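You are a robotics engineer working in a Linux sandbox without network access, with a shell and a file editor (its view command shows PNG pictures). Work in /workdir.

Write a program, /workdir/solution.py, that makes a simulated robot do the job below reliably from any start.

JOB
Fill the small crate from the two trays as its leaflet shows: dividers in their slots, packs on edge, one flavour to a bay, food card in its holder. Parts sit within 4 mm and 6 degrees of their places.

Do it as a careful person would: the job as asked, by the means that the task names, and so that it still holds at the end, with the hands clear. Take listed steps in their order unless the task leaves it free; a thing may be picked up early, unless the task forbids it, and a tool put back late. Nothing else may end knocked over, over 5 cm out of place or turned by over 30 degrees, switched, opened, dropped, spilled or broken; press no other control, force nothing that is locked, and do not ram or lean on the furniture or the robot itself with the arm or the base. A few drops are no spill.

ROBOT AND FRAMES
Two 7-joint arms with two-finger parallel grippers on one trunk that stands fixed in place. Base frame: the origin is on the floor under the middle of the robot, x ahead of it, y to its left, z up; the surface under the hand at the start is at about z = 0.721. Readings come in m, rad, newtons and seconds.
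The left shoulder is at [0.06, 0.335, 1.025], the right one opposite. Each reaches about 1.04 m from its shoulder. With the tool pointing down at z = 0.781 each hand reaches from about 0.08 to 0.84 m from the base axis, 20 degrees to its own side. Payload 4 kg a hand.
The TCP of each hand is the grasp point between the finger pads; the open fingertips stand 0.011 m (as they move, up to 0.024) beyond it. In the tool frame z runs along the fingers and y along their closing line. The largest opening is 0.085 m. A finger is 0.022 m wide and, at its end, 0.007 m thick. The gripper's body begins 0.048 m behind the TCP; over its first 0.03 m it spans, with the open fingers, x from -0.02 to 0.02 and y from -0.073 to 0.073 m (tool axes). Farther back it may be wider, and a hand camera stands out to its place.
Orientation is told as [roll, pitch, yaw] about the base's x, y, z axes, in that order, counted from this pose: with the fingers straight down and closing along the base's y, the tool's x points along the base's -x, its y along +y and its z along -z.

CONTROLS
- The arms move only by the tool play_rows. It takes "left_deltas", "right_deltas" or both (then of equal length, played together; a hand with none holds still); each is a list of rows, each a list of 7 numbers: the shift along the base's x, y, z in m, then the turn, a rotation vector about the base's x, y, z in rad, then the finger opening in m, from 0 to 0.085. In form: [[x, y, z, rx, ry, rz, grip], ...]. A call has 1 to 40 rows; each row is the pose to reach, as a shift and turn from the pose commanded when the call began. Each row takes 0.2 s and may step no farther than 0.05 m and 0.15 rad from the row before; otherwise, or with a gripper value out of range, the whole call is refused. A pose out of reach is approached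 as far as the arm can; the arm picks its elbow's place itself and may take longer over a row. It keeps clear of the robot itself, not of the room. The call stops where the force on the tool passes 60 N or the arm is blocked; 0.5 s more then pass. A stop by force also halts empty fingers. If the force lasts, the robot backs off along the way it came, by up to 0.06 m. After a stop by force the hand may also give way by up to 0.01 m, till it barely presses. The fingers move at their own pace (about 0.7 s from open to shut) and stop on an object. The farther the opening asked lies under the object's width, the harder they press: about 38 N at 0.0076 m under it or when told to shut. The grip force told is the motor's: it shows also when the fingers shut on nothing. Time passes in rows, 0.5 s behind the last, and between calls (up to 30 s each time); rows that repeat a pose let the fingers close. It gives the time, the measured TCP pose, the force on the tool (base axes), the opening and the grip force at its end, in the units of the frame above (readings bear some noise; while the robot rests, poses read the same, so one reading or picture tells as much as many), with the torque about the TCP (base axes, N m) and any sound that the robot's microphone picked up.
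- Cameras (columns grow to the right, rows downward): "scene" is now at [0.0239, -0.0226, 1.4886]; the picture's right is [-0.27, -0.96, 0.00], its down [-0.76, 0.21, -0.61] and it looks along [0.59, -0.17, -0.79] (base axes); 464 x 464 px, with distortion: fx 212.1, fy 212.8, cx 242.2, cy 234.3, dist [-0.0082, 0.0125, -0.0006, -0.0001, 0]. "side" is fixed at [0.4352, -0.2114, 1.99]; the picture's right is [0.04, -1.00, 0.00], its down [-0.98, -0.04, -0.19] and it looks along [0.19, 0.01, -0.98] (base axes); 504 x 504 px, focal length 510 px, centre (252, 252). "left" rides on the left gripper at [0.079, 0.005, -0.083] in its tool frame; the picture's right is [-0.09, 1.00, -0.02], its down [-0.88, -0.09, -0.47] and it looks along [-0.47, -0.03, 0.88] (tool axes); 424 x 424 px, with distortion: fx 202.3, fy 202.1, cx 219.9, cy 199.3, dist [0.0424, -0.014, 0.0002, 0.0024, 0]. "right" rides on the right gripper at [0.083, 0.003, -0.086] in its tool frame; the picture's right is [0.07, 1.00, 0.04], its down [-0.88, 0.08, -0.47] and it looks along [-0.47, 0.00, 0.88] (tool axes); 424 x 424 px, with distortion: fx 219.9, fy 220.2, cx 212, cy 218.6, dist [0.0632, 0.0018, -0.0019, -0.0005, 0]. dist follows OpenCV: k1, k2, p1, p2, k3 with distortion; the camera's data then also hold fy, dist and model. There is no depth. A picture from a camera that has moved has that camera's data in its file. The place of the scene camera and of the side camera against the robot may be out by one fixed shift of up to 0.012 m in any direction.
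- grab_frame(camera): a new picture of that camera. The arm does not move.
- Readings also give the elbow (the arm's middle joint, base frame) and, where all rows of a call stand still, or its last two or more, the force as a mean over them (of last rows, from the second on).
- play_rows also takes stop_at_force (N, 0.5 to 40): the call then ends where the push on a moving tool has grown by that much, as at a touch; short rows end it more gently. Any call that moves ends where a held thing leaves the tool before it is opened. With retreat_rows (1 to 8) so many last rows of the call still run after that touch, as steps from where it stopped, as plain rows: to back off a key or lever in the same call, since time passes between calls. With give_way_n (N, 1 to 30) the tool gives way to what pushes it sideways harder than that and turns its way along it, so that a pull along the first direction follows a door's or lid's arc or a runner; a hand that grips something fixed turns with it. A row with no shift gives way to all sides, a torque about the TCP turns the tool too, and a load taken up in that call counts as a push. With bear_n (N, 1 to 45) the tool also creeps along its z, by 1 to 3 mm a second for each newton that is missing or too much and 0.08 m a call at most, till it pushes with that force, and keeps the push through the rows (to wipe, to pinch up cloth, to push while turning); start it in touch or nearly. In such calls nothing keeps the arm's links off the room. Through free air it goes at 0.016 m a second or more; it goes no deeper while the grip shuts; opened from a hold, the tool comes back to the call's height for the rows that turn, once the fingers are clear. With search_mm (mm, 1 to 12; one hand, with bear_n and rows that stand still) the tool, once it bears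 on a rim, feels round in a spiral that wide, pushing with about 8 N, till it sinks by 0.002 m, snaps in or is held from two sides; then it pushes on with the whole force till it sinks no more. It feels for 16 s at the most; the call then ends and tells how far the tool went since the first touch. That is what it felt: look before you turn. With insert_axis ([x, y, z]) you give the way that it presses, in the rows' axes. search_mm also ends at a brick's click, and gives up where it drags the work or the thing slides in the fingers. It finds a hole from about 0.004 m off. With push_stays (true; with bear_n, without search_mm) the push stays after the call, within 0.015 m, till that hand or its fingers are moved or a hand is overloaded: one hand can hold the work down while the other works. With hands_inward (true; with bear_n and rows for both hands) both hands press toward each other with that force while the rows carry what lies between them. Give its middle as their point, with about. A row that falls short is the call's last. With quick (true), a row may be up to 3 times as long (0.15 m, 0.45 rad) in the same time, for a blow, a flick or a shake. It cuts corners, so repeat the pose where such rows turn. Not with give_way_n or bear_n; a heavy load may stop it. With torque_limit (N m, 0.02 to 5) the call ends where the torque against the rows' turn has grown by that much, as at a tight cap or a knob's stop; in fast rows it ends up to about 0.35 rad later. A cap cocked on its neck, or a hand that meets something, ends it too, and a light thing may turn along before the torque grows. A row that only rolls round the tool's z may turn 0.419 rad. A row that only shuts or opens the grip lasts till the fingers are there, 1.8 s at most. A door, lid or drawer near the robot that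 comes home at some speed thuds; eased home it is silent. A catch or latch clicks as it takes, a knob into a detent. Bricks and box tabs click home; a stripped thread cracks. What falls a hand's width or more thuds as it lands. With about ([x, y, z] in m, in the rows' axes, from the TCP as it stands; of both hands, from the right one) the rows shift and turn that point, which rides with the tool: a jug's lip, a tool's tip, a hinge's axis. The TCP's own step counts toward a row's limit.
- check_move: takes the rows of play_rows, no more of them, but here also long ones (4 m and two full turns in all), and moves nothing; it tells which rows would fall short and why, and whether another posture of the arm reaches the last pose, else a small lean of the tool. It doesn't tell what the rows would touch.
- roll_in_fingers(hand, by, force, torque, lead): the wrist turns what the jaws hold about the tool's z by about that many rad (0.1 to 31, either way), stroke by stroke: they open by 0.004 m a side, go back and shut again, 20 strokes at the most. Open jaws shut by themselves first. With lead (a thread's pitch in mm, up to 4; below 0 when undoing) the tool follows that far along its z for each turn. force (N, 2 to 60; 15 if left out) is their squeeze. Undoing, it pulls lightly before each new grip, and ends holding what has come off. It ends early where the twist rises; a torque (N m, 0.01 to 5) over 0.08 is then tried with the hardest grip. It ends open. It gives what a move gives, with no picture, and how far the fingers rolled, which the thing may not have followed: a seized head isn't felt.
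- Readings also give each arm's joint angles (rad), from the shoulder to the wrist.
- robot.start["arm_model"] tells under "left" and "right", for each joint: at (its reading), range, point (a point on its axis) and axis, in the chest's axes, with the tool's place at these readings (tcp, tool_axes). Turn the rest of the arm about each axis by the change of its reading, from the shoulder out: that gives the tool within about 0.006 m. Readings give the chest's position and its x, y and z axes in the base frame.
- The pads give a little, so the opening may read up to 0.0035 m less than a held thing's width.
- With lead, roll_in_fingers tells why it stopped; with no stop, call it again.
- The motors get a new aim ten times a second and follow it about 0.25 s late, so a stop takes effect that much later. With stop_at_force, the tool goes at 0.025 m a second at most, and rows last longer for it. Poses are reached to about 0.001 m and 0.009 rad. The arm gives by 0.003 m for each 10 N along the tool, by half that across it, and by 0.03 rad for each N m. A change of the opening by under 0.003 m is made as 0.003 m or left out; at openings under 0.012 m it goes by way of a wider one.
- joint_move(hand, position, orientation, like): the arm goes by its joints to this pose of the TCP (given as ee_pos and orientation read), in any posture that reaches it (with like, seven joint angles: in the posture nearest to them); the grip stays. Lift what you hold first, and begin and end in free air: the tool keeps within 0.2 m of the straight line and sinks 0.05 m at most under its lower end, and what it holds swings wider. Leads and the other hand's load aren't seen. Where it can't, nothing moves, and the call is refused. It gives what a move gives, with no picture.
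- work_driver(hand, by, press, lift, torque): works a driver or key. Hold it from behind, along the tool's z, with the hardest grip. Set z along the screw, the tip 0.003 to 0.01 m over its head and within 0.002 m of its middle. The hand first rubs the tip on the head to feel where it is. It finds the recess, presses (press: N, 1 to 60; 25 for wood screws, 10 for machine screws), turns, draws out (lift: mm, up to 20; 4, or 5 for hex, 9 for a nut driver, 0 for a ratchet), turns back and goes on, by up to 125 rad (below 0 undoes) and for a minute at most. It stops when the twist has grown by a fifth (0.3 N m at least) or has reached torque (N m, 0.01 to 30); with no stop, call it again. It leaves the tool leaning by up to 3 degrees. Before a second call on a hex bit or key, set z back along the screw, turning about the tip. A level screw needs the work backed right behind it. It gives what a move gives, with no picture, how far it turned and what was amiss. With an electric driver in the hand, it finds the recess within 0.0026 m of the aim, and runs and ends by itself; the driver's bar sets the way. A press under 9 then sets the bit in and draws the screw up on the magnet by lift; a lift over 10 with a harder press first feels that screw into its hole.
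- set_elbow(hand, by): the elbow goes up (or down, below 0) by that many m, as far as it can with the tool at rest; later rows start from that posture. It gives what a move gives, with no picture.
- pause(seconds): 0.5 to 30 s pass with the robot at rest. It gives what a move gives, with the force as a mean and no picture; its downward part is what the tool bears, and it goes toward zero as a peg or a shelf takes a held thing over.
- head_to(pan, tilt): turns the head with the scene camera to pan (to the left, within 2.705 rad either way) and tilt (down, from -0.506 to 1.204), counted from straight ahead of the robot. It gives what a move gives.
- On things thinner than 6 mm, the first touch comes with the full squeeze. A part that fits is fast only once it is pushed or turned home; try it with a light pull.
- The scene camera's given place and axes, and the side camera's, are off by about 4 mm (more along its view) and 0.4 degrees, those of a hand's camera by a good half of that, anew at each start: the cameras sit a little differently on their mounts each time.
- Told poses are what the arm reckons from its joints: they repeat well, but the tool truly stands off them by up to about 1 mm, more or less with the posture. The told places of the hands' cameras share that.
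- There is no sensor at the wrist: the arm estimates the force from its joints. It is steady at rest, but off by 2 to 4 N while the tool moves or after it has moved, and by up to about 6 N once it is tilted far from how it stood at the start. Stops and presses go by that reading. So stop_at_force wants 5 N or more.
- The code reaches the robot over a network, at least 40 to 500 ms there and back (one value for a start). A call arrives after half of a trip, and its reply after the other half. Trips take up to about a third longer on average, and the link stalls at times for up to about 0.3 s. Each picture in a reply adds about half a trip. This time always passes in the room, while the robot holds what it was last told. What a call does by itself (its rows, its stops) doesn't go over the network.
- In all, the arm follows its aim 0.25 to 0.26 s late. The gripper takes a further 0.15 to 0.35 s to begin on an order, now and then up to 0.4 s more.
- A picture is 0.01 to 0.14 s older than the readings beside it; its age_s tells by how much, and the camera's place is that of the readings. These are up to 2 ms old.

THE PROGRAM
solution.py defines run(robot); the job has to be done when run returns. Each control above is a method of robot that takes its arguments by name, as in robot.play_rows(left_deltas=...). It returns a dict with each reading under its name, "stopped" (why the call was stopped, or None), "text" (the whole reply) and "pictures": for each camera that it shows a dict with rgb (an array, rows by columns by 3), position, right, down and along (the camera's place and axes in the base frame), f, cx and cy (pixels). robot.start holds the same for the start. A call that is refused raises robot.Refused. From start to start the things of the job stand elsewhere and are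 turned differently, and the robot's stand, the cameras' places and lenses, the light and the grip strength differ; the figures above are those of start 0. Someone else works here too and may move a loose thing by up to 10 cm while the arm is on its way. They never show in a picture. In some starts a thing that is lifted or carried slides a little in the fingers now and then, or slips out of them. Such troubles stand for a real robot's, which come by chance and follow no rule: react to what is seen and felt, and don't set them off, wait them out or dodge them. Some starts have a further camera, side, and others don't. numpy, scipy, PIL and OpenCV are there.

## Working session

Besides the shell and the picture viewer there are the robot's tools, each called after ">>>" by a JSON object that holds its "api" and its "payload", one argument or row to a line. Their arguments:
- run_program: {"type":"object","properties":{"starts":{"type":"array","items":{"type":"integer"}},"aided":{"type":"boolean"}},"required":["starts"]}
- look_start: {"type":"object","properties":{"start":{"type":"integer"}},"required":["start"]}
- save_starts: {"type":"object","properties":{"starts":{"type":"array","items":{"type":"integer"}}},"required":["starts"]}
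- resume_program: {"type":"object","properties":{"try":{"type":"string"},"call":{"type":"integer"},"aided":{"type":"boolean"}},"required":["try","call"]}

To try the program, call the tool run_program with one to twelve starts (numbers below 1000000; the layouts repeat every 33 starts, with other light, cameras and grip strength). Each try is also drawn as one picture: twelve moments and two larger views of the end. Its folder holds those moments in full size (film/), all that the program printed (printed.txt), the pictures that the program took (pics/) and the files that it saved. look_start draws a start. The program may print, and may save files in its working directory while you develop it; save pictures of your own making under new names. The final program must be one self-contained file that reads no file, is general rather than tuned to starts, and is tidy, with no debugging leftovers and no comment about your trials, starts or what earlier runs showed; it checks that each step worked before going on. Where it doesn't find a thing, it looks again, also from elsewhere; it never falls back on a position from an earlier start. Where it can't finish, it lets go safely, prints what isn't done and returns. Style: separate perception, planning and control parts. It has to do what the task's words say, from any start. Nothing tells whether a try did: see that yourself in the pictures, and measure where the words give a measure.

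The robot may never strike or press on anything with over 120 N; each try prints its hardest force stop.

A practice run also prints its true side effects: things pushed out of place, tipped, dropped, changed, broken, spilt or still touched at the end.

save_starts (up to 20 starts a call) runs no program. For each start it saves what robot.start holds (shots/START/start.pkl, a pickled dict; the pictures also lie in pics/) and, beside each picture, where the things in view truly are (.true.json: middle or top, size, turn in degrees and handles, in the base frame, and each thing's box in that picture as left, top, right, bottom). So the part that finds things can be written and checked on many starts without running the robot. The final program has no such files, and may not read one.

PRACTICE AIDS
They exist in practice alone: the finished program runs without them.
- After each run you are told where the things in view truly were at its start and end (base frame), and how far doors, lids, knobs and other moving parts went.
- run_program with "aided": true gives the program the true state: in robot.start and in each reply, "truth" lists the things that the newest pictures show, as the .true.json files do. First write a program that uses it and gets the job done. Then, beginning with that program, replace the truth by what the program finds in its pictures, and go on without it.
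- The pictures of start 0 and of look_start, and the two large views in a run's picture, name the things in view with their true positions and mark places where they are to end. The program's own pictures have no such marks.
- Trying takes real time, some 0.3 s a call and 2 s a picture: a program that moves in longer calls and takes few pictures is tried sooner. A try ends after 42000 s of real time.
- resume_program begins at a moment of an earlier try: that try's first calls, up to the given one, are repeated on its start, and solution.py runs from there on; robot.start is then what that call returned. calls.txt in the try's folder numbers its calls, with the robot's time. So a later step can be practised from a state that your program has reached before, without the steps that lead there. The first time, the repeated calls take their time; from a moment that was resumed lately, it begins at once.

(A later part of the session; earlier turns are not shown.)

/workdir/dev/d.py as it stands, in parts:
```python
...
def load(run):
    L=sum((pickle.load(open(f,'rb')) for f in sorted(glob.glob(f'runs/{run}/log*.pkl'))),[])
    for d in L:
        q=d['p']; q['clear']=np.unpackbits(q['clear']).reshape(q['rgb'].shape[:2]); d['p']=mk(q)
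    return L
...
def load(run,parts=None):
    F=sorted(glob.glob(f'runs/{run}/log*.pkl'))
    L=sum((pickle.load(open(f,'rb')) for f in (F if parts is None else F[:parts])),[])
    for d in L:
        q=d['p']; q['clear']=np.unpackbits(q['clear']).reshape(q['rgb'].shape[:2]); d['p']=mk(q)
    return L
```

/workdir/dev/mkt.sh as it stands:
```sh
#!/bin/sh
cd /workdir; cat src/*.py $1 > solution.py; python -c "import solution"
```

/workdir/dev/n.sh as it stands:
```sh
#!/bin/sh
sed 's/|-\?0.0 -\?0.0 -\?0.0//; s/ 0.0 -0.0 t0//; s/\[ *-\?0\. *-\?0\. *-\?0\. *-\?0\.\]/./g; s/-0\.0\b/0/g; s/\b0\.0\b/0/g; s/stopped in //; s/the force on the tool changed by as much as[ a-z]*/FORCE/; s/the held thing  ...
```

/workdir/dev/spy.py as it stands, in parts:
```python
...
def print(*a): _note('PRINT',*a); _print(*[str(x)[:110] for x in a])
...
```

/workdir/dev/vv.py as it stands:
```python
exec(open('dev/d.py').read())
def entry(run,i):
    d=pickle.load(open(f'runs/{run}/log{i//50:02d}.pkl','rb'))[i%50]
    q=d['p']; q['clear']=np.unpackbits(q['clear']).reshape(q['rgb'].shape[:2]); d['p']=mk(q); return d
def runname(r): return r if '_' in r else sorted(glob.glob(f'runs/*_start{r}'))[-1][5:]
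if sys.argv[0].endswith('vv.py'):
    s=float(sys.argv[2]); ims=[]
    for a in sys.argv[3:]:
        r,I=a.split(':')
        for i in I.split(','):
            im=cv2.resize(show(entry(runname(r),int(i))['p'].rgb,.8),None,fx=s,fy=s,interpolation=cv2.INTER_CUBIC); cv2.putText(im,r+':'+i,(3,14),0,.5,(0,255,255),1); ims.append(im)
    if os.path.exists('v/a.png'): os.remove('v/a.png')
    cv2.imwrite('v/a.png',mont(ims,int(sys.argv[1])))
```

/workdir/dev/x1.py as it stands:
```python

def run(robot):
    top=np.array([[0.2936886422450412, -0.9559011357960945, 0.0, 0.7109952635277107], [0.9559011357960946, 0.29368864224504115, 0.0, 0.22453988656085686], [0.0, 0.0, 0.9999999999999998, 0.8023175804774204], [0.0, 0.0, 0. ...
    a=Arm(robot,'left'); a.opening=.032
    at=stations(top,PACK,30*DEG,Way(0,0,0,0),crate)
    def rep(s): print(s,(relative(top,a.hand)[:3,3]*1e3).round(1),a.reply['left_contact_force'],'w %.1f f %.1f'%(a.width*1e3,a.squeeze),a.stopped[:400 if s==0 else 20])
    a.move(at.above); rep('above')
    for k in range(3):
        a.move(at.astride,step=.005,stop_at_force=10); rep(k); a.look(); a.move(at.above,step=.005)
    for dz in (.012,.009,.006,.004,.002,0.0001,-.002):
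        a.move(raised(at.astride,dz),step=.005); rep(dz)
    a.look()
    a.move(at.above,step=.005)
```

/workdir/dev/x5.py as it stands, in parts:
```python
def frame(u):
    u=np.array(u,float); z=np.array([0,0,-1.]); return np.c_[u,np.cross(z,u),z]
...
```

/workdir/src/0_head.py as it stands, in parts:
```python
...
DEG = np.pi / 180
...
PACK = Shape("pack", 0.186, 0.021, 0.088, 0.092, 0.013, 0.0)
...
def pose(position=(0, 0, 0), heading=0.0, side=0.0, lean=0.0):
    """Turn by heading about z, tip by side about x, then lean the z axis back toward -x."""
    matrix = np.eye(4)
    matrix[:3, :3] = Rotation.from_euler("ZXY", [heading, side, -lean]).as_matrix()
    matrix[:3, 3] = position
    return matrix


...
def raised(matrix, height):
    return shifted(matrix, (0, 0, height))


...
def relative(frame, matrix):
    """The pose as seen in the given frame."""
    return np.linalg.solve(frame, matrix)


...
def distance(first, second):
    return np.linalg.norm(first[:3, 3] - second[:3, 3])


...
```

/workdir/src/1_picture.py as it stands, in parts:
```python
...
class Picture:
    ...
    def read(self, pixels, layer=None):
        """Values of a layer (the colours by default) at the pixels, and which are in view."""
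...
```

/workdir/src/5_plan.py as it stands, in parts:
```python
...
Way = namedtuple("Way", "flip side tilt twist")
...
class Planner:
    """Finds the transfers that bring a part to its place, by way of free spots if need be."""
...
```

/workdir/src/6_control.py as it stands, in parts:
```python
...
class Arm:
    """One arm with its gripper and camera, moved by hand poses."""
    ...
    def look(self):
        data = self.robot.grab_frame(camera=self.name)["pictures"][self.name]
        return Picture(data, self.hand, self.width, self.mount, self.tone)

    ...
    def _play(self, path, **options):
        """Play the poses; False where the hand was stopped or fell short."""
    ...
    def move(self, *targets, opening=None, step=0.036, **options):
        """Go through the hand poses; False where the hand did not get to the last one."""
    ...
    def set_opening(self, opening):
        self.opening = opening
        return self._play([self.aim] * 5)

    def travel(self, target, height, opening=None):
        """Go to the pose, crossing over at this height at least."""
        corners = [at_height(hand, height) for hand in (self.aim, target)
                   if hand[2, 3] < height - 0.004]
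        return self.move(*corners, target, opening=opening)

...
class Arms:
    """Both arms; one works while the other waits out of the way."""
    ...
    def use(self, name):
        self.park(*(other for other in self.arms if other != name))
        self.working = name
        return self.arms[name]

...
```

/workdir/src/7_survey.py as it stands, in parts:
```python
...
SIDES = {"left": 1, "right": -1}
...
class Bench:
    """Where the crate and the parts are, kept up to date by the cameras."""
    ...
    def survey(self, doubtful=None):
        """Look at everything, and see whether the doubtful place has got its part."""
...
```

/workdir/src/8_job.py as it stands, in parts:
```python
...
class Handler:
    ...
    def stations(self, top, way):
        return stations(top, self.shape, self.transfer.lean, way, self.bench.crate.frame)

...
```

View /workdir/v/a.png

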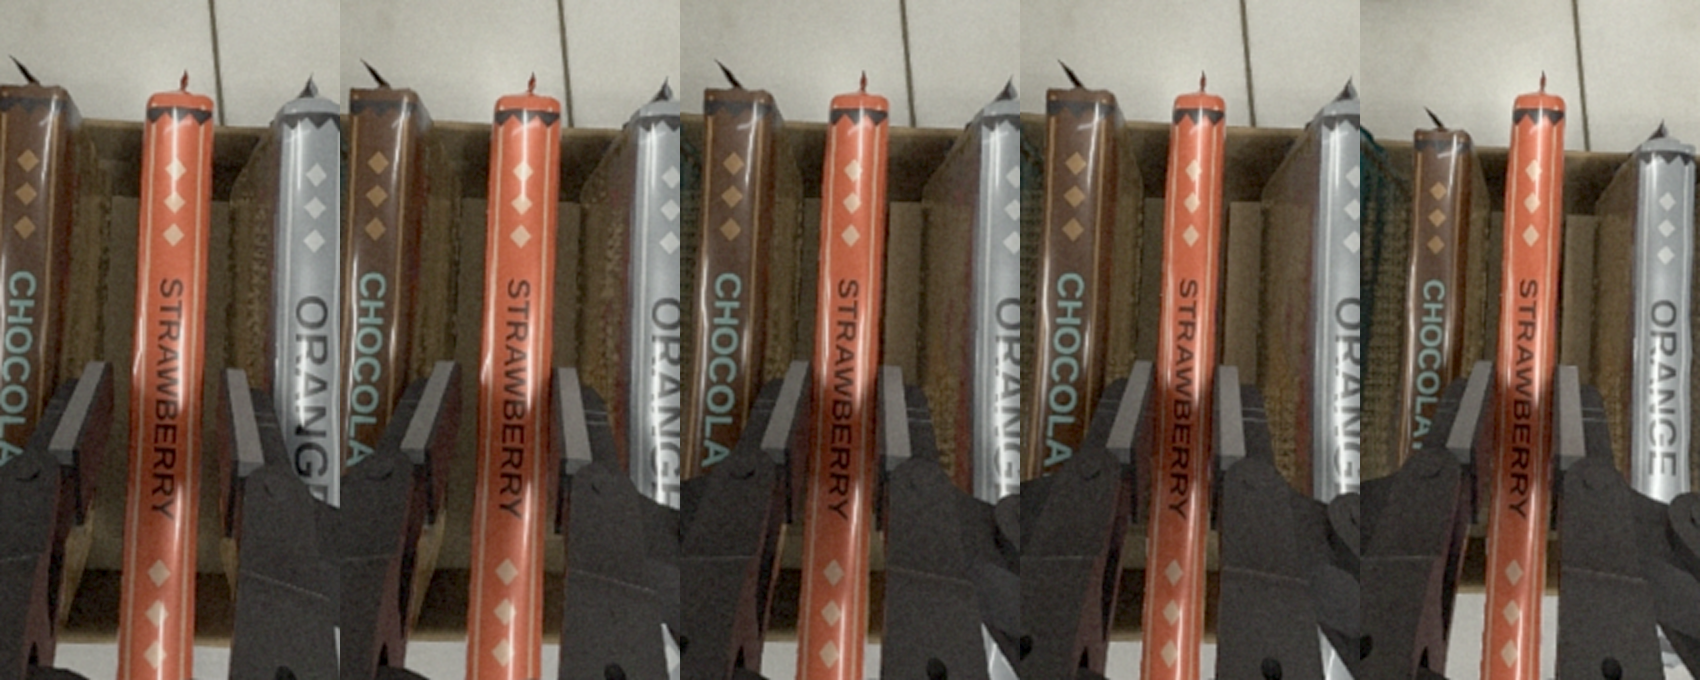

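```bash
cd /workdir && sed -i "s/sorted(glob.glob(f'runs\/\*_start{r}'))\[-1\]\[5:\]/sorted(glob.glob(f'runs\/*_start{r}\/log00.pkl'))[-1][5:-10]/" dev/vv.py; for r in runs/019_*; do echo $r $(tail -1 $r/notes.txt | sed 's/.*err//'); done; awk '/PRINT/{exit} /  !/' runs/019_start131/notes.txt | cut -c1-260; echo; awk '/PRINT/{exit} /  !/' runs/019_start120/notes.txt | cut -c1-260; python - <<'E'
import sys; sys.argv=['x']
exec(open('dev/vv.py').read())
for run in ('019_start131','019_start120'):
    L=load(run,4); print(run,[(i,d['arm'][0],round(relative(d['tag'][2],d['p'].hand)[1,3]*1e3,1).item()) for i,d in enumerate(L) if d['tag'] and distance(d['tag'][2],d['p'].hand)<.045])
E
```

```text
runs/019_start100 [(0.005, [0.61, 0.27, 4.52, 0.48]), (0.036, [0.62, 0.27, 1.82, 0.68])]
runs/019_start105 [(0.005, [0.56, 0.2, 1.09, 0.48]), (0.036, [0.48, 0.23, 1.19, 0.49])]
runs/019_start113 [(0.005, [0.49, 0.22, 1.01, 0.42]), (0.036, [0.61, 0.23, 1.29, 0.48])]
runs/019_start118 [(0.005, [0.68, 0.22, 1.33, 0.44]), (0.036, [1.06, 0.3, 2.32, 0.78])]
runs/019_start119 [(0.005, [0.61, 0.23, 1.34, 0.35]), (0.036, [0.7, 0.24, 1.5, 0.47])]
runs/019_start120 [(0.005, [0.58, 0.25, 2.86, 0.54]), (0.036, [2.1, 0.61, 9.12, 2.44])]
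runs/019_start122 [(0.005, [0.48, 0.21, 1.1, 0.4]), (0.036, [0.52, 0.23, 1.22, 0.49])]
runs/019_start129 [(0.005, [0.51, 0.26, 1.78, 0.54]), (0.036, [0.55, 0.26, 1.16, 0.54])]
runs/019_start131 [(0.005, [0.8, 0.35, 8.24, 0.75]), (0.036, [1.02, 0.34, 4.82, 1.04])]
runs/019_start99 [(0.005, [0.52, 0.21, 1.22, 0.4]), (0.036, [0.56, 0.24, 1.1, 0.52])]
  ! 60 right t 153.4 stopped in row 19 (right hand): the force on the tool changed by as much as [] [-0.2, 0.4, 2.1] tip [ -2. 117.  80.]
  ! 73 right t 185.9 stopped in row 19 (right hand): the force on the tool changed by as much as [] [0.9, 0.8, 3.3] tip [-1. 39. 78.]
  ! 101 right t 251.6 stopped in row 19 (right hand): the force on the tool changed by as much as [] [0.5, 0.1, 2.7] tip [   0. -117.   80.]
  ! 148 right t 359.9 stopped in row 13 (right hand): the force on the tool changed by as much as [] [0.2, 2.1, 1.5] tip [ -24. -341.  109.]

  ! 134 left t 356.9 stopped in row 5 (left hand): the held thing left the tool; the commanded p [] [1.0, 0.8, -1.9] tip [-52. 398. 101.]
  ! 140 left t 375.9 stopped in row 24 (left hand): the force on the tool changed by as much as  [] [0.5, 0.8, 0.1] tip [-53. 398. 115.]
019_start131 [(22, 'r', -0.4), (25, 'r', -0.5), (28, 'r', -0.8), (31, 'r', -0.8), (35, 'r', -1.6), (39, 'l', 0.1), (43, 'l', -0.4), (47, 'r', -2.1), (74, 'r', -3.2), (82, 'r', -2.4), (90, 'r', -3.2), (117, 'r', -4.0)]
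019_start120 [(22, 'r', 0.1), (25, 'r', -0.1), (28, 'r', 0.2), (31, 'r', 0.7), (34, 'r', 0.5), (38, 'l', 0.1), (42, 'l', 3.4), (70, 'l', 3.2), (97, 'l', -0.0), (125, 'l', 0.9), (152, 'r', -0.1), (153, 'r', 0.6), (157, 'l', -4.5), (184, 'l', -4.6)]
```

```bash
cd /workdir && python - <<'E'
import sys; sys.argv=['x']
exec(open('dev/vv.py').read())
d=entry('019_start120',157); t=d['spots'][0][1]
open('dev/x1.py','w').write(f'''
def run(robot):
    top0=np.array({t.tolist()})@pose((.0006,.0005,0),-.9*DEG); crate=np.array({d['crate'].tolist()})
    a=Arm(robot,'left'); a.opening=.032
    for dy,seq,wide in ((0,(20.5,20.5,20,20,20,19.5,19.5,19.5,19.5,19,19,19,19,20),.032),(.08,(19.5,19.5,19,19,19,18.5,18.5,18.5,18,18,18,18,19.5),.0235)):
        top=top0@pose((0,dy,0))
        at=stations(top,PACK,30*DEG,Way(0,0,0,0),crate)
        a.move(at.above,opening=.032); a.move(at.astride,step=.005,stop_at_force=10); out=[]
        for c in seq:
            a.set_opening(wide); a.set_opening(c/1e3); s='%.1f: %.1f/%.1f%s'%(c,a.width*1e3,a.squeeze,'!' if a.stopped else '')
            a.move(raised(at.astride,.01),step=.005); s+=' %.1f/%.1f%s'%(a.width*1e3,a.squeeze,'!' if a.stopped else ''); a.move(at.astride,step=.005); out.append(s)
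        print(' | '.join(out))
        a.set_opening(.032); a.move(at.above,step=.005); a.look()
''')
E
dev/mkt.sh dev/x1.py
```

```text
(no output)
```

>>> {"api": "resume_program", "payload": {
  "try": "019_start120",
  "call": 131
}}

```text
start 120: the program ran to its end; ended at 569 s after 118 calls; force stops 0; side effects: order vanilla broken; order pandan broken; picture: runs/023_start120/film.png
truly, at the start (base frame, m): small blue crate middle [0.756, -0.208, 0.76], turned -100.0 degrees; card divider middle [0.62, -0.075, 0.747], turned -100.0 degrees; card divider middle [0.583, -0.288, 0.747], turned 80.0 degrees; card divider middle [0.592, -0.07, 0.747], turned -100.0 degrees; card divider middle [0.555, -0.283, 0.747], turned 80.0 degrees; food card middle [0.537, -0.164, 0.751], turned 80.0 degrees; vanilla tray pack middle [0.635, 0.249, 0.758], turned -108.0 degrees; strawberry tray pack middle [0.673, 0.237, 0.758], turned -108.0 degrees; pandan tray pack middle [0.711, 0.225, 0.758], turned -108.0 degrees; chocolate tray pack middle [0.749, 0.212, 0.758], turned -108.0 degrees; strawberry tray pack middle [0.788, 0.2, 0.758], turned -108.0 degrees; orange tray pack middle [0.826, 0.188, 0.758], turned -108.0 degrees; vanilla tray pack middle [0.512, -0.502, 0.758], turned -101.0 degrees; pandan tray pack middle [0.902, 0.162, 0.758], turned 72.0 degrees; chocolate tray pack middle [0.629, -0.528, 0.758], turned -103.0 degrees; pandan tray pack middle [0.59, -0.52, 0.758], turned -103.0 degrees
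truly, at the end (base frame, m): small blue crate middle [0.756, -0.208, 0.76], turned -100.0 degrees; card divider middle [0.74, -0.324, 0.745], turned 170.0 degrees; card divider middle [0.767, -0.171, 0.745], turned -10.0 degrees; card divider middle [0.753, -0.248, 0.745], turned 170.0 degrees; card divider middle [0.78, -0.094, 0.745], turned -10.0 degrees; food card middle [0.535, -0.164, 0.751], turned 81.0 degrees; vanilla tray pack middle [0.635, 0.25, 0.758], turned -108.0 degrees; strawberry tray pack middle [0.787, -0.056, 0.758], turned 170.0 degrees; pandan tray pack middle [0.711, 0.225, 0.758], turned -108.0 degrees; chocolate tray pack middle [0.75, 0.212, 0.758], turned -108.0 degrees; strawberry tray pack middle [0.788, 0.2, 0.758], turned -108.0 degrees; orange tray pack middle [0.826, 0.188, 0.758], turned -108.0 degrees; vanilla tray pack middle [0.512, -0.502, 0.758], turned -101.0 degrees; pandan tray pack middle [0.902, 0.162, 0.758], turned 72.0 degrees; chocolate tray pack middle [0.629, -0.528, 0.758], turned -103.0 degrees; pandan tray pack middle [0.59, -0.52, 0.758], turned -103.0 degrees
20.5: 20.9/2.5 20.9/1.8 | 20.5: 21.2/0.7 21.2/0.9 | 20.0: 20.0/0.1! 20.0/0.0 | 20.0: 20.0/0.1 20.0/0.1 | 20.0: 20.0/0.1 20.0/0.0 | 19.5: 20.0/0.1 20.0/0.1 | 19.5: 20.0/0.1 20.0/0.0 | 19.5: 20.0/0.0 20.0/0.0 | 19.5: 20.0/0.0 20.0/0.1 | 19.0: 18.8/0.0 18.8/0.0 | 19.0: 18.8/0.0 18.8/0.0 | 19.0: 18.8/0.2 18.8/0.0 | 19.0: 18.8/0.1 18.8/0.1 | 20.0: 19.7/0.2 19.7/0.0
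19.5: 20.0/0.0! 19.7/0.1 | 19.5: 19.7/0.1 19.7/0.1 | 19.0: 18.8/0.1 18.8/0.1 | 19.0: 18.8/0.1 18.8/0.2 | 19.0: 18.8/0.1 18.8/0.1 | 18.5: 18.8/0.0 18.8/0.1 | 18.5: 18.8/0.1 18.8/0.0 | 18.5: 18.8/0.0 18.8/0.1 | 18.0: 17.7/0.3 17.7/0.3 | 18.0: 17.7/0.0 17.7/0.3 | 18.0: 17.7/0.3 17.7/0.4 | 18.0: 17.7/0.1 18.0/0.0 | 19.5: 19.7/0.1 20.0/0.0
```

```bash
cd /workdir && cat > dev/x2.py <<'E'

def run(robot):
    arms=Arms(robot); b=Bench(robot,arms)
    for p in b.places[:6]: p.holds=p.wants
    b.survey(); P=Planner(b.crate.frame); tests=list(TESTS)
    for sp in b.stock:
        if sp.shape is not PACK or sp.holds in (None,'chocolate','strawberry') or not tests: continue
        o=[(lean,arm,P.way(sp,arm,lean,P.UPRIGHT)) for lean in P.LEANS for arm in SIDES]; o=[x for x in o if x[2]]
        if not o: continue
        lean,arm,(_,way)=o[0]; a=arms.use(arm); at=stations(sp.top,PACK,lean,way,b.crate.frame)
        a.travel(at.above,arms.height,.032); a.move(at.astride,step=.005,stop_at_force=10); out=[]
        seq=tests.pop(0)
        for k in range(N):
            a.set_opening(.027)
            for c in seq: a.set_opening(c/1e3)
            out.append('%.1f/%.1f%s'%(a.width*1e3,a.squeeze,'!' if a.stopped else ''))
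            if a.squeeze<.5: break
        print(sp.holds,arm,round(lean/DEG),seq,' '.join(out))
        a.set_opening(.032); a.move(at.above,step=.005)
E
echo "N=8; TESTS=[(18,),(17,),(22,18),(17.5,),(22,17),(18.5,),(16.5,),(22,18.5)]" | cat dev/x2.py - > dev/x1.py; dev/mkt.sh dev/x1.py
```

```text
(no output)
```

>>> {"api": "resume_program", "payload": {
  "try": "019_start120",
  "call": 131
}}

```text
start 120: the program ran to its end; ended at 741 s after 165 calls; force stops 0; side effects: order pandan broken; order pandan broken; order vanilla broken; picture: runs/024_start120/film.png
truly, at the start (base frame, m): small blue crate middle [0.756, -0.208, 0.76], turned -100.0 degrees; card divider middle [0.62, -0.075, 0.747], turned -100.0 degrees; card divider middle [0.583, -0.288, 0.747], turned 80.0 degrees; card divider middle [0.592, -0.07, 0.747], turned -100.0 degrees; card divider middle [0.555, -0.283, 0.747], turned 80.0 degrees; food card middle [0.537, -0.164, 0.751], turned 80.0 degrees; vanilla tray pack middle [0.635, 0.249, 0.758], turned -108.0 degrees; strawberry tray pack middle [0.673, 0.237, 0.758], turned -108.0 degrees; pandan tray pack middle [0.711, 0.225, 0.758], turned -108.0 degrees; chocolate tray pack middle [0.749, 0.212, 0.758], turned -108.0 degrees; strawberry tray pack middle [0.788, 0.2, 0.758], turned -108.0 degrees; orange tray pack middle [0.826, 0.188, 0.758], turned -108.0 degrees; vanilla tray pack middle [0.512, -0.502, 0.758], turned -101.0 degrees; pandan tray pack middle [0.902, 0.162, 0.758], turned 72.0 degrees; chocolate tray pack middle [0.629, -0.528, 0.758], turned -103.0 degrees; pandan tray pack middle [0.59, -0.52, 0.758], turned -103.0 degrees
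truly, at the end (base frame, m): small blue crate middle [0.756, -0.208, 0.76], turned -100.0 degrees; card divider middle [0.74, -0.324, 0.745], turned 170.0 degrees; card divider middle [0.767, -0.171, 0.745], turned -10.0 degrees; card divider middle [0.753, -0.248, 0.745], turned 170.0 degrees; card divider middle [0.78, -0.094, 0.745], turned -10.0 degrees; food card middle [0.535, -0.164, 0.751], turned 81.0 degrees; vanilla tray pack middle [0.635, 0.249, 0.758], turned -108.0 degrees; strawberry tray pack middle [0.787, -0.056, 0.758], turned 170.0 degrees; pandan tray pack middle [0.711, 0.225, 0.758], turned -108.0 degrees; chocolate tray pack middle [0.749, 0.212, 0.758], turned -108.0 degrees; strawberry tray pack middle [0.788, 0.2, 0.758], turned -108.0 degrees; orange tray pack middle [0.826, 0.188, 0.758], turned -108.0 degrees; vanilla tray pack middle [0.512, -0.502, 0.758], turned -102.0 degrees; pandan tray pack middle [0.902, 0.162, 0.758], turned 72.0 degrees; chocolate tray pack middle [0.629, -0.528, 0.758], turned -103.0 degrees; pandan tray pack middle [0.59, -0.52, 0.758], turned -103.0 degrees
vanilla left 0 (18,) 19.7/8.2 19.7/9.7 19.7/8.8 19.1/7.4 19.1/8.5 19.7/5.3 19.1/8.5 19.7/4.8
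pandan left 0 (17,) 18.8/9.8 18.8/9.1 18.8/9.8 18.8/9.4 16.5/0.0!
vanilla right 0 (22, 18) 19.7/9.2 19.7/8.4 19.7/9.3 19.1/9.4 19.7/8.8 19.1/9.3 19.7/5.7 19.1/7.9
orange right 0 (17.5,) 19.7/10.1 19.1/10.3 19.7/8.1 19.7/8.0 19.7/8.1 19.7/7.6 19.7/8.3 19.7/8.2
pandan right 0 (22, 17) 18.3/8.8 18.3/9.5 18.3/8.3 18.0/5.5 18.0/4.8 16.8/0.0!
vanilla right 0 (18.5,) 20.0/10.1 20.0/9.4 18.0/0.0!
```

```bash
cd /workdir && python - <<'E'
s=open('dev/x2.py').read()
i=s.index("        for k in range(N)"); j=s.index("        print(sp.holds")
s=s[:i]+'''        for c in seq:
            a.set_opening(.027); t0=a.reply['time']
            a.opening=c/1e3; a._play([raised(a.aim,.0006*(-1)**len(out))]); r=a.reply; o=['\\n   %s:'%c]
            for k in range(9):
                o.append('%.1f:%.1f/%.1f'%(r['time']-t0,r[arm+'_gripper_width']*1e3,r[arm+'_grasp_force']))
                r=robot.grab_frame(camera=arm)
            out.append(' '.join(o))
'''+s[j:]
open('dev/x1.py','w').write(s+"TESTS=[(19.5,),(19,),(18,17.3,16.7),(20,),(17,),(16.3,)]\n")
E
dev/mkt.sh dev/x1.py
```

```text
(no output)
```

>>> {"api": "resume_program", "payload": {
  "try": "019_start120",
  "call": 131
}}

```text
start 120: the program crashed; ended at 483 s after 55 calls; force stops 0; side effects: order vanilla is still touched; picture: runs/025_start120/film.png
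truly, at the start (base frame, m): small blue crate middle [0.756, -0.208, 0.76], turned -100.0 degrees; card divider middle [0.62, -0.075, 0.747], turned -100.0 degrees; card divider middle [0.583, -0.288, 0.747], turned 80.0 degrees; card divider middle [0.592, -0.07, 0.747], turned -100.0 degrees; card divider middle [0.555, -0.283, 0.747], turned 80.0 degrees; food card middle [0.537, -0.164, 0.751], turned 80.0 degrees; vanilla tray pack middle [0.635, 0.249, 0.758], turned -108.0 degrees; strawberry tray pack middle [0.673, 0.237, 0.758], turned -108.0 degrees; pandan tray pack middle [0.711, 0.225, 0.758], turned -108.0 degrees; chocolate tray pack middle [0.749, 0.212, 0.758], turned -108.0 degrees; strawberry tray pack middle [0.788, 0.2, 0.758], turned -108.0 degrees; orange tray pack middle [0.826, 0.188, 0.758], turned -108.0 degrees; vanilla tray pack middle [0.512, -0.502, 0.758], turned -101.0 degrees; pandan tray pack middle [0.902, 0.162, 0.758], turned 72.0 degrees; chocolate tray pack middle [0.629, -0.528, 0.758], turned -103.0 degrees; pandan tray pack middle [0.59, -0.52, 0.758], turned -103.0 degrees
truly, at the end (base frame, m): small blue crate middle [0.756, -0.208, 0.76], turned -100.0 degrees; card divider middle [0.74, -0.324, 0.745], turned 170.0 degrees; card divider middle [0.767, -0.171, 0.745], turned -10.0 degrees; card divider middle [0.753, -0.248, 0.745], turned 170.0 degrees; card divider middle [0.78, -0.094, 0.745], turned -10.0 degrees; food card middle [0.535, -0.164, 0.751], turned 81.0 degrees; vanilla tray pack middle [0.635, 0.249, 0.758], turned -108.0 degrees; strawberry tray pack middle [0.787, -0.056, 0.758], turned 170.0 degrees; pandan tray pack middle [0.711, 0.225, 0.758], turned -108.0 degrees; chocolate tray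 pack middle [0.749, 0.212, 0.758], turned -108.0 degrees; strawberry tray pack middle [0.788, 0.2, 0.758], turned -108.0 degrees; orange tray pack middle [0.826, 0.188, 0.758], turned -108.0 degrees; vanilla tray pack middle [0.512, -0.502, 0.758], turned -101.0 degrees; pandan tray pack middle [0.902, 0.162, 0.758], turned 72.0 degrees; chocolate tray pack middle [0.629, -0.528, 0.758], turned -103.0 degrees; pandan tray pack middle [0.59, -0.52, 0.758], turned -103.0 degrees
Traceback (most recent call last):
  File "solution.py", line 1599, in run
    o.append('%.1f:%.1f/%.1f'%(r['time']-t0,r[arm+'_gripper_width']*1e3,r[arm+'_grasp_force']))
                               ~^^^^^^^^
KeyError: 'time'
```

```bash
cd /workdir && sed -i 's/r=robot.grab_frame(camera=arm)/r=robot.pause(seconds=.5)/; s/range(9)/range(6)/' dev/x1.py; dev/mkt.sh dev/x1.py
```

```text
(no output)
```

>>> {"api": "resume_program", "payload": {
  "try": "019_start120",
  "call": 131
}}

```text
start 120: the program ran to its end; ended at 641 s after 139 calls; force stops 0; side effects: order vanilla broken; order orange broken; picture: runs/026_start120/film.png
truly, at the start (base frame, m): small blue crate middle [0.756, -0.208, 0.76], turned -100.0 degrees; card divider middle [0.62, -0.075, 0.747], turned -100.0 degrees; card divider middle [0.583, -0.288, 0.747], turned 80.0 degrees; card divider middle [0.592, -0.07, 0.747], turned -100.0 degrees; card divider middle [0.555, -0.283, 0.747], turned 80.0 degrees; food card middle [0.537, -0.164, 0.751], turned 80.0 degrees; vanilla tray pack middle [0.635, 0.249, 0.758], turned -108.0 degrees; strawberry tray pack middle [0.673, 0.237, 0.758], turned -108.0 degrees; pandan tray pack middle [0.711, 0.225, 0.758], turned -108.0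 degrees; chocolate tray pack middle [0.749, 0.212, 0.758], turned -108.0 degrees; strawberry tray pack middle [0.788, 0.2, 0.758], turned -108.0 degrees; orange tray pack middle [0.826, 0.188, 0.758], turned -108.0 degrees; vanilla tray pack middle [0.512, -0.502, 0.758], turned -101.0 degrees; pandan tray pack middle [0.902, 0.162, 0.758], turned 72.0 degrees; chocolate tray pack middle [0.629, -0.528, 0.758], turned -103.0 degrees; pandan tray pack middle [0.59, -0.52, 0.758], turned -103.0 degrees
truly, at the end (base frame, m): small blue crate middle [0.756, -0.208, 0.76], turned -100.0 degrees; card divider middle [0.74, -0.324, 0.745], turned 170.0 degrees; card divider middle [0.767, -0.171, 0.745], turned -10.0 degrees; card divider middle [0.753, -0.248, 0.745], turned 170.0 degrees; card divider middle [0.78, -0.094, 0.745], turned -10.0 degrees; food card middle [0.535, -0.164, 0.751], turned 81.0 degrees; vanilla tray pack middle [0.635, 0.249, 0.758], turned -108.0 degrees; strawberry tray pack middle [0.787, -0.056, 0.758], turned 170.0 degrees; pandan tray pack middle [0.711, 0.225, 0.758], turned -108.0 degrees; chocolate tray pack middle [0.749, 0.212, 0.758], turned -108.0 degrees; strawberry tray pack middle [0.788, 0.2, 0.758], turned -108.0 degrees; orange tray pack middle [0.826, 0.188, 0.758], turned -108.0 degrees; vanilla tray pack middle [0.513, -0.502, 0.758], turned -102.0 degrees; pandan tray pack middle [0.902, 0.162, 0.758], turned 72.0 degrees; chocolate tray pack middle [0.629, -0.528, 0.758], turned -103.0 degrees; pandan tray pack middle [0.59, -0.52, 0.758], turned -103.0 degrees
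vanilla left 0 (19.5,) 
   19.5: 1.3:20.3/5.0 2.6:20.3/4.3 3.8:20.3/4.8 5.0:20.3/5.2 6.3:20.3/4.5 7.5:20.3/4.5
pandan left 0 (19,) 
   19: 2.2:27.3/1.9 3.5:19.7/2.3 4.8:19.7/2.2 6.0:19.7/2.5 7.3:19.7/2.9 8.5:19.7/2.9
vanilla right 0 (18, 17.3, 16.7) 
   18: 1.6:19.7/8.9 2.8:19.7/9.4 4.1:19.7/8.5 5.3:19.7/9.2 6.5:19.7/9.0 7.8:19.7/8.6 
   17.3: 1.3:18.3/14.7 2.6:20.3/0.0 3.9:17.7/0.1 5.2:17.7/0.0 6.5:17.7/0.0 7.7:17.7/0.1 
   16.7: 1.4:16.5/0.4 2.6:16.5/0.1 3.9:16.5/0.2 5.1:16.5/0.0 6.4:16.5/0.4 7.7:16.5/0.1
orange right 0 (20,) 
   20: 2.2:21.2/0.1 3.4:21.2/0.0 4.6:21.2/0.0 5.9:21.2/0.1 7.2:21.2/0.1 8.4:21.2/0.1
pandan right 0 (17,) 
   17: 2.0:18.3/6.2 3.3:18.3/5.7 4.6:18.3/5.9 5.9:18.3/6.1 7.2:18.3/5.8 8.4:18.3/6.1
vanilla right 0 (16.3,) 
   16.3: 1.3:18.0/15.6 2.6:18.3/11.0 3.9:18.3/11.2 5.1:18.3/11.3 6.4:18.3/11.0 7.6:18.3/10.8
```

```bash
cd /workdir && for r in runs/00[5-9]* runs/01[0-3]*; do [ -f $r/notes.txt ] && { x=$(grep -E ' w (1[6-9]|2[0-2])\.' $r/notes.txt | sed 's/.* w \([0-9.]*\) f \([0-9]*\).*/\1\/\2/' | sort | uniq -c | awk '{printf "%sx%s ",$2,$1}'); [ -n "$x" ] && echo ${r#runs/} S=$(grep -m1 -E 'held.* w [3-4]\.' $r/notes.txt | sed 's/.* f \([0-9]*\).*/\1/') $x; }; done | cut -c1-200; grep -h -A2 'T call' runs/019_start120/notes.txt | grep -A2 -m3 strawb | sh dev/n.sh | grep T
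```

```text
011_start0 S=34 20.4/8x1
011_start4 S=25 19.7/6x1 19.7/7x1 19.7/8x1 19.7/9x1 20.0/10x6 20.0/11x1 20.0/8x4 20.0/9x9 21.2/17x3 21.2/18x3
011_start7 S=22 20.4/5x1 20.4/6x3 20.4/7x13 20.4/8x1 21.1/17x1 21.1/18x3
012_start0 S=34 20.4/7x8 20.4/8x18 21.1/18x8 21.1/19x1 21.8/18x1
012_start1 S=30 20.1/9x6 20.5/6x3 20.5/7x11 20.5/8x4 21.1/19x1 21.1/20x5
012_start13 S=28 20.5/6x13 20.5/7x9 20.5/8x1 21.2/18x3 21.2/19x3
012_start14 S=39 20.5/10x2 20.5/8x12 20.5/9x12 21.3/16x6
012_start19 S=33 19.2/7x1 19.2/8x1 19.6/6x2 19.6/8x1 19.9/6x2 19.9/7x2 19.9/8x3 20.3/6x1 20.3/7x9 20.3/8x8 21.3/18x6
012_start21 S=34 18.7/7x1 19.2/4x1 19.2/5x1 19.2/7x1 19.2/8x2 19.5/10x3 19.5/11x1 19.5/6x2 19.5/7x1 19.5/8x1 20.0/10x12 20.0/11x2 20.0/12x2 21.3/18x3 21.3/19x4 21.5/18x1
012_start23 S=39 19.3/7x1 19.3/8x1 19.6/7x4 19.6/8x4 20.0/6x1 20.0/7x2 20.0/8x8 20.0/9x5 21.2/16x4 21.2/17x1 21.6/16x1
012_start26 S=31 20.0/7x5
012_start6 S=20 20.4/4x4 20.4/5x17 20.4/6x5 21.2/18x2 21.2/19x3 21.6/18x1
013_start13 S=28 20.5/6x6 20.5/7x11 20.5/8x5 21.2/18x3 21.2/19x3
013_start26 S=31 20.0/7x15 20.0/8x2 20.5/6x3 20.5/7x6 20.5/8x1 21.1/16x1 21.1/17x5
013_start6 S=20 20.4/4x5 20.4/5x3 20.4/6x4
013_start8 S=22 20.3/5x11 20.3/6x10 20.3/7x1 20.9/5x4 21.2/17x2 21.2/18x4
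T call 102 t 276.5 strawberry right lean 20 . . [ -35. -339.] > [ 0. 180.]
 crate #35 True -0.7 0.2 0 98 60
T call 116 t 314.1 strawberry left lean 25 . . [-165. 425.] > [ -0. 156.]
 crate #39 True -0.8 0.8 0|0.1 0 0 85 59
T call 129 t 343.7 strawberry left lean 25 [ 0. -4. -4. -0.] . [-44. 407.] > [ -0. 132.]
```

```bash
cd /workdir && cat > dev/x2.py <<'E'

def rows(a,gs,dz=0,**k):
    a.reply=a.robot.play_rows(**{a.name+'_deltas':[[0,0,dz*(i%2==0)*(i<len(gs)-1),0,0,0,g/1e3] for i,g in enumerate(gs)]},**k); a.stopped=a.reply['stopped'] or ''; a.opening=gs[-1]/1e3
def run(robot):
    arms=Arms(robot); b=Bench(robot,arms)
    b.survey(); P=Planner(b.crate.frame); n=int(b.crate.frame[0,3]*1e3)
    for sp in b.stock:
        if sp.shape is not PACK or sp.holds in (None,'chocolate'): continue
        o=[(lean,arm,P.way(sp,arm,lean,P.UPRIGHT)) for lean in P.LEANS for arm in SIDES]; o=[x for x in o if x[2]]
        if not o: continue
        lean,arm,(_,way)=o[0]; a=arms.use(arm); at=stations(sp.top,PACK,lean,way,b.crate.frame)
        a.travel(at.above,arms.height,.032); a.aim=a.hand; a.move(at.above,at.astride,step=.005,stop_at_force=10); out=[]
        n+=1; name=list(TESTS)[n%len(TESTS)]; wide,shift,gs,kw=TESTS[name]
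        if any(shift): a.move(at.astride@pose(shift),step=.005)
        for k in range(N):
            rows(a,[wide]*2); rows(a,gs,**kw)
            out.append('%.1f/%.0f%s'%(a.width*1e3,a.squeeze,'!' if a.stopped else ''))
            if a.squeeze<.5: break
        print(name,arm[0],round(lean/DEG),' '.join(out))
        a.set_opening(.032); a.move(at.above,step=.005)
E
cat dev/x2.py - > dev/x1.py <<'E'
N=8; Z=(0,0,0); C=19.3
TESTS=dict(base=(27,Z,[C]*5,{}),wide=(34,Z,[C]*5,{}),near=(22.6,Z,[C]*5,{}),deep=(27,(0,0,-.012),[C]*5,{}),off=(27,(0,.003,0),[C]*5,{}),slow=(31.7,Z,[28.6,25.5,22.4]+[C]*4,{}),moving=(27,Z,[C]*7,dict(dz=.002)))
E
dev/mkt.sh dev/x1.py
```

```text
(no output)
```

>>> {"api": "run_program", "payload": {
  "starts": [118,119],
  "aided": true
}}

```text
start 118: the program ran to its end; ended at 367 s after 156 calls; force stops 1, the hardest at 60 N; side effects: order vanilla broken; order strawberry broken; order orange broken; picture: runs/027_start118/film.png
truly, at the start (base frame, m): small blue crate middle [0.766, -0.211, 0.762], turned -99.0 degrees; card divider middle [0.628, -0.08, 0.749], turned -99.0 degrees; card divider middle [0.594, -0.293, 0.749], turned 81.0 degrees; card divider middle [0.6, -0.075, 0.749], turned -99.0 degrees; card divider middle [0.566, -0.288, 0.749], turned 81.0 degrees; food card middle [0.564, -0.169, 0.753], turned 83.0 degrees; vanilla tray pack middle [0.624, 0.171, 0.76], turned -99.0 degrees; strawberry tray pack middle [0.664, 0.164, 0.76], turned -99.0 degrees; pandan tray pack middle [0.703, 0.158, 0.76], turned -99.0 degrees; chocolate tray pack middle [0.743, 0.151, 0.76], turned -99.0 degrees; strawberry tray pack middle [0.782, 0.145, 0.76], turned -99.0 degrees; orange tray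 pack middle [0.822, 0.138, 0.76], turned -99.0 degrees; vanilla tray pack middle [0.861, 0.131, 0.76], turned 81.0 degrees; pandan tray pack middle [0.9, 0.125, 0.76], turned 81.0 degrees; chocolate tray pack middle [0.543, -0.529, 0.76], turned 83.0 degrees; pandan tray pack middle [0.742, -0.552, 0.76], turned 83.0 degrees
truly, at the end (base frame, m): small blue crate middle [0.766, -0.211, 0.762], turned -99.0 degrees; card divider middle [0.628, -0.08, 0.749], turned -99.0 degrees; card divider middle [0.594, -0.293, 0.749], turned 81.0 degrees; card divider middle [0.6, -0.075, 0.749], turned -99.0 degrees; card divider middle [0.566, -0.288, 0.749], turned 81.0 degrees; food card middle [0.564, -0.169, 0.753], turned 83.0 degrees; vanilla tray pack middle [0.625, 0.171, 0.76], turned -100.0 degrees; strawberry tray pack middle [0.668, 0.163, 0.76], turned -99.0 degrees; pandan tray pack middle [0.702, 0.158, 0.76], turned -100.0 degrees; chocolate tray pack middle [0.743, 0.151, 0.76], turned -99.0 degrees; strawberry tray pack middle [0.782, 0.144, 0.76], turned -99.0 degrees; orange tray pack middle [0.822, 0.138, 0.76], turned -99.0 degrees; vanilla tray pack middle [0.861, 0.131, 0.76], turned 81.0 degrees; pandan tray pack middle [0.901, 0.125, 0.76], turned 81.0 degrees; chocolate tray pack middle [0.543, -0.529, 0.76], turned 83.0 degrees; pandan tray pack middle [0.742, -0.553, 0.76], turned 83.0 degrees
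near l 0 19.6/0!
deep l 0 20.4/8 20.4/5 20.4/4 20.8/5 21.6/1! 19.2/0
off l 0 20.4/5 20.4/4 20.4/4 19.6/2! 19.6/1 20.0/1 20.0/0
slow r 0 19.6/3! 20.0/1 20.0/2 19.6/3 20.0/2 20.0/1 19.6/3 20.0/1
moving r 0 20.4/5 20.4/4 20.4/5 28.3/2! 19.2/0
base r 0 20.4/4 19.6/3! 20.0/0
wide r 0 18.9/0!
near r 25 20.4/5 20.4/4 20.4/4 29.3/0!

start 119: the program ran to its end; ended at 484 s after 214 calls; force stops 0; side effects: order vanilla broken; order strawberry broken; picture: runs/027_start119/film.png
truly, at the start (base frame, m): small blue crate middle [0.669, -0.175, 0.761], turned -102.0 degrees; card divider middle [0.539, -0.036, 0.748], turned -102.0 degrees; card divider middle [0.493, -0.247, 0.748], turned 78.0 degrees; card divider middle [0.511, -0.03, 0.748], turned -102.0 degrees; card divider middle [0.465, -0.241, 0.748], turned 78.0 degrees; food card middle [0.459, -0.129, 0.752], turned 78.0 degrees; vanilla tray pack middle [0.548, 0.205, 0.759], turned -102.0 degrees; strawberry tray pack middle [0.587, 0.196, 0.759], turned -102.0 degrees; pandan tray pack middle [0.626, 0.187, 0.759], turned -102.0 degrees; chocolate tray pack middle [0.665, 0.179, 0.759], turned -102.0 degrees; strawberry tray pack middle [0.704, 0.17, 0.759], turned -102.0 degrees; orange tray pack middle [0.743, 0.162, 0.759], turned -102.0 degrees; vanilla tray pack middle [0.783, 0.153, 0.759], turned 78.0 degrees; pandan tray pack middle [0.632, -0.537, 0.759], turned -109.0 degrees; chocolate tray pack middle [0.556, -0.511, 0.759], turned 71.0 degrees; pandan tray pack middle [0.443, -0.474, 0.759], turned 71.0 degrees
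truly, at the end (base frame, m): small blue crate middle [0.669, -0.175, 0.761], turned -102.0 degrees; card divider middle [0.539, -0.036, 0.748], turned -102.0 degrees; card divider middle [0.493, -0.247, 0.748], turned 78.0 degrees; card divider middle [0.511, -0.03, 0.748], turned -102.0 degrees; card divider middle [0.465, -0.241, 0.748], turned 78.0 degrees; food card middle [0.459, -0.129, 0.752], turned 78.0 degrees; vanilla tray pack middle [0.549, 0.204, 0.759], turned -102.0 degrees; strawberry tray pack middle [0.587, 0.196, 0.759], turned -103.0 degrees; pandan tray pack middle [0.625, 0.188, 0.759], turned -102.0 degrees; chocolate tray pack middle [0.665, 0.179, 0.759], turned -102.0 degrees; strawberry tray pack middle [0.705, 0.17, 0.759], turned -102.0 degrees; orange tray pack middle [0.744, 0.162, 0.759], turned -102.0 degrees; vanilla tray pack middle [0.783, 0.153, 0.759], turned 78.0 degrees; pandan tray pack middle [0.632, -0.536, 0.759], turned -109.0 degrees; chocolate tray pack middle [0.556, -0.511, 0.759], turned 71.0 degrees; pandan tray pack middle [0.442, -0.474, 0.759], turned 71.0 degrees
near l 0 19.5/0!
deep l 0 22.9/2! 18.7/0
off l 0 20.3/6 20.8/4 20.8/4 20.8/4 29.1/0!
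slow l 0 19.2/1! 19.5/1 19.5/0
moving r 35 20.8/4 19.2/0!
base r 45 20.8/6 20.8/4 20.8/4 20.8/4 26.5/2! 19.2/0
wide r 0 20.8/4 20.8/5 20.8/5 20.8/4 20.8/4 20.8/4 20.8/5 20.8/5
near r 0 20.8/5 20.8/4 23.7/1! 19.5/0 19.5/1 19.5/0
deep r 0 20.8/4 20.8/4 20.8/4 20.8/4 20.8/3 20.0/4 20.0/5 20.0/4
off r 0 20.8/6 20.8/5 20.8/4 20.8/4 20.8/4 20.8/4 20.8/4 20.8/5
slow r 0 20.3/5 20.8/4 20.8/4 20.8/4 20.8/4 20.8/4 20.8/4 20.3/5
```

```bash
cd /workdir && sed -i "s/if a.squeeze<.5: break/if a.squeeze<.5 or a.stopped: break/; s/print(name,arm\[0\],round(lean\/DEG),' '.join(out))/print(name,sp.holds[:2],arm[0],round(lean\/DEG),'n',len(out),*out[:3],'..',*out[3:][-2:])/" dev/x2.py; cat dev/x2.py - > dev/x1.py <<'E'
N=20; Z=(0,0,0)
TESTS={C:(27,Z,[C]*5,{}) for C in (18,17.4,16.8,16.2)}
E
dev/mkt.sh dev/x1.py
```

```text
(no output)
```

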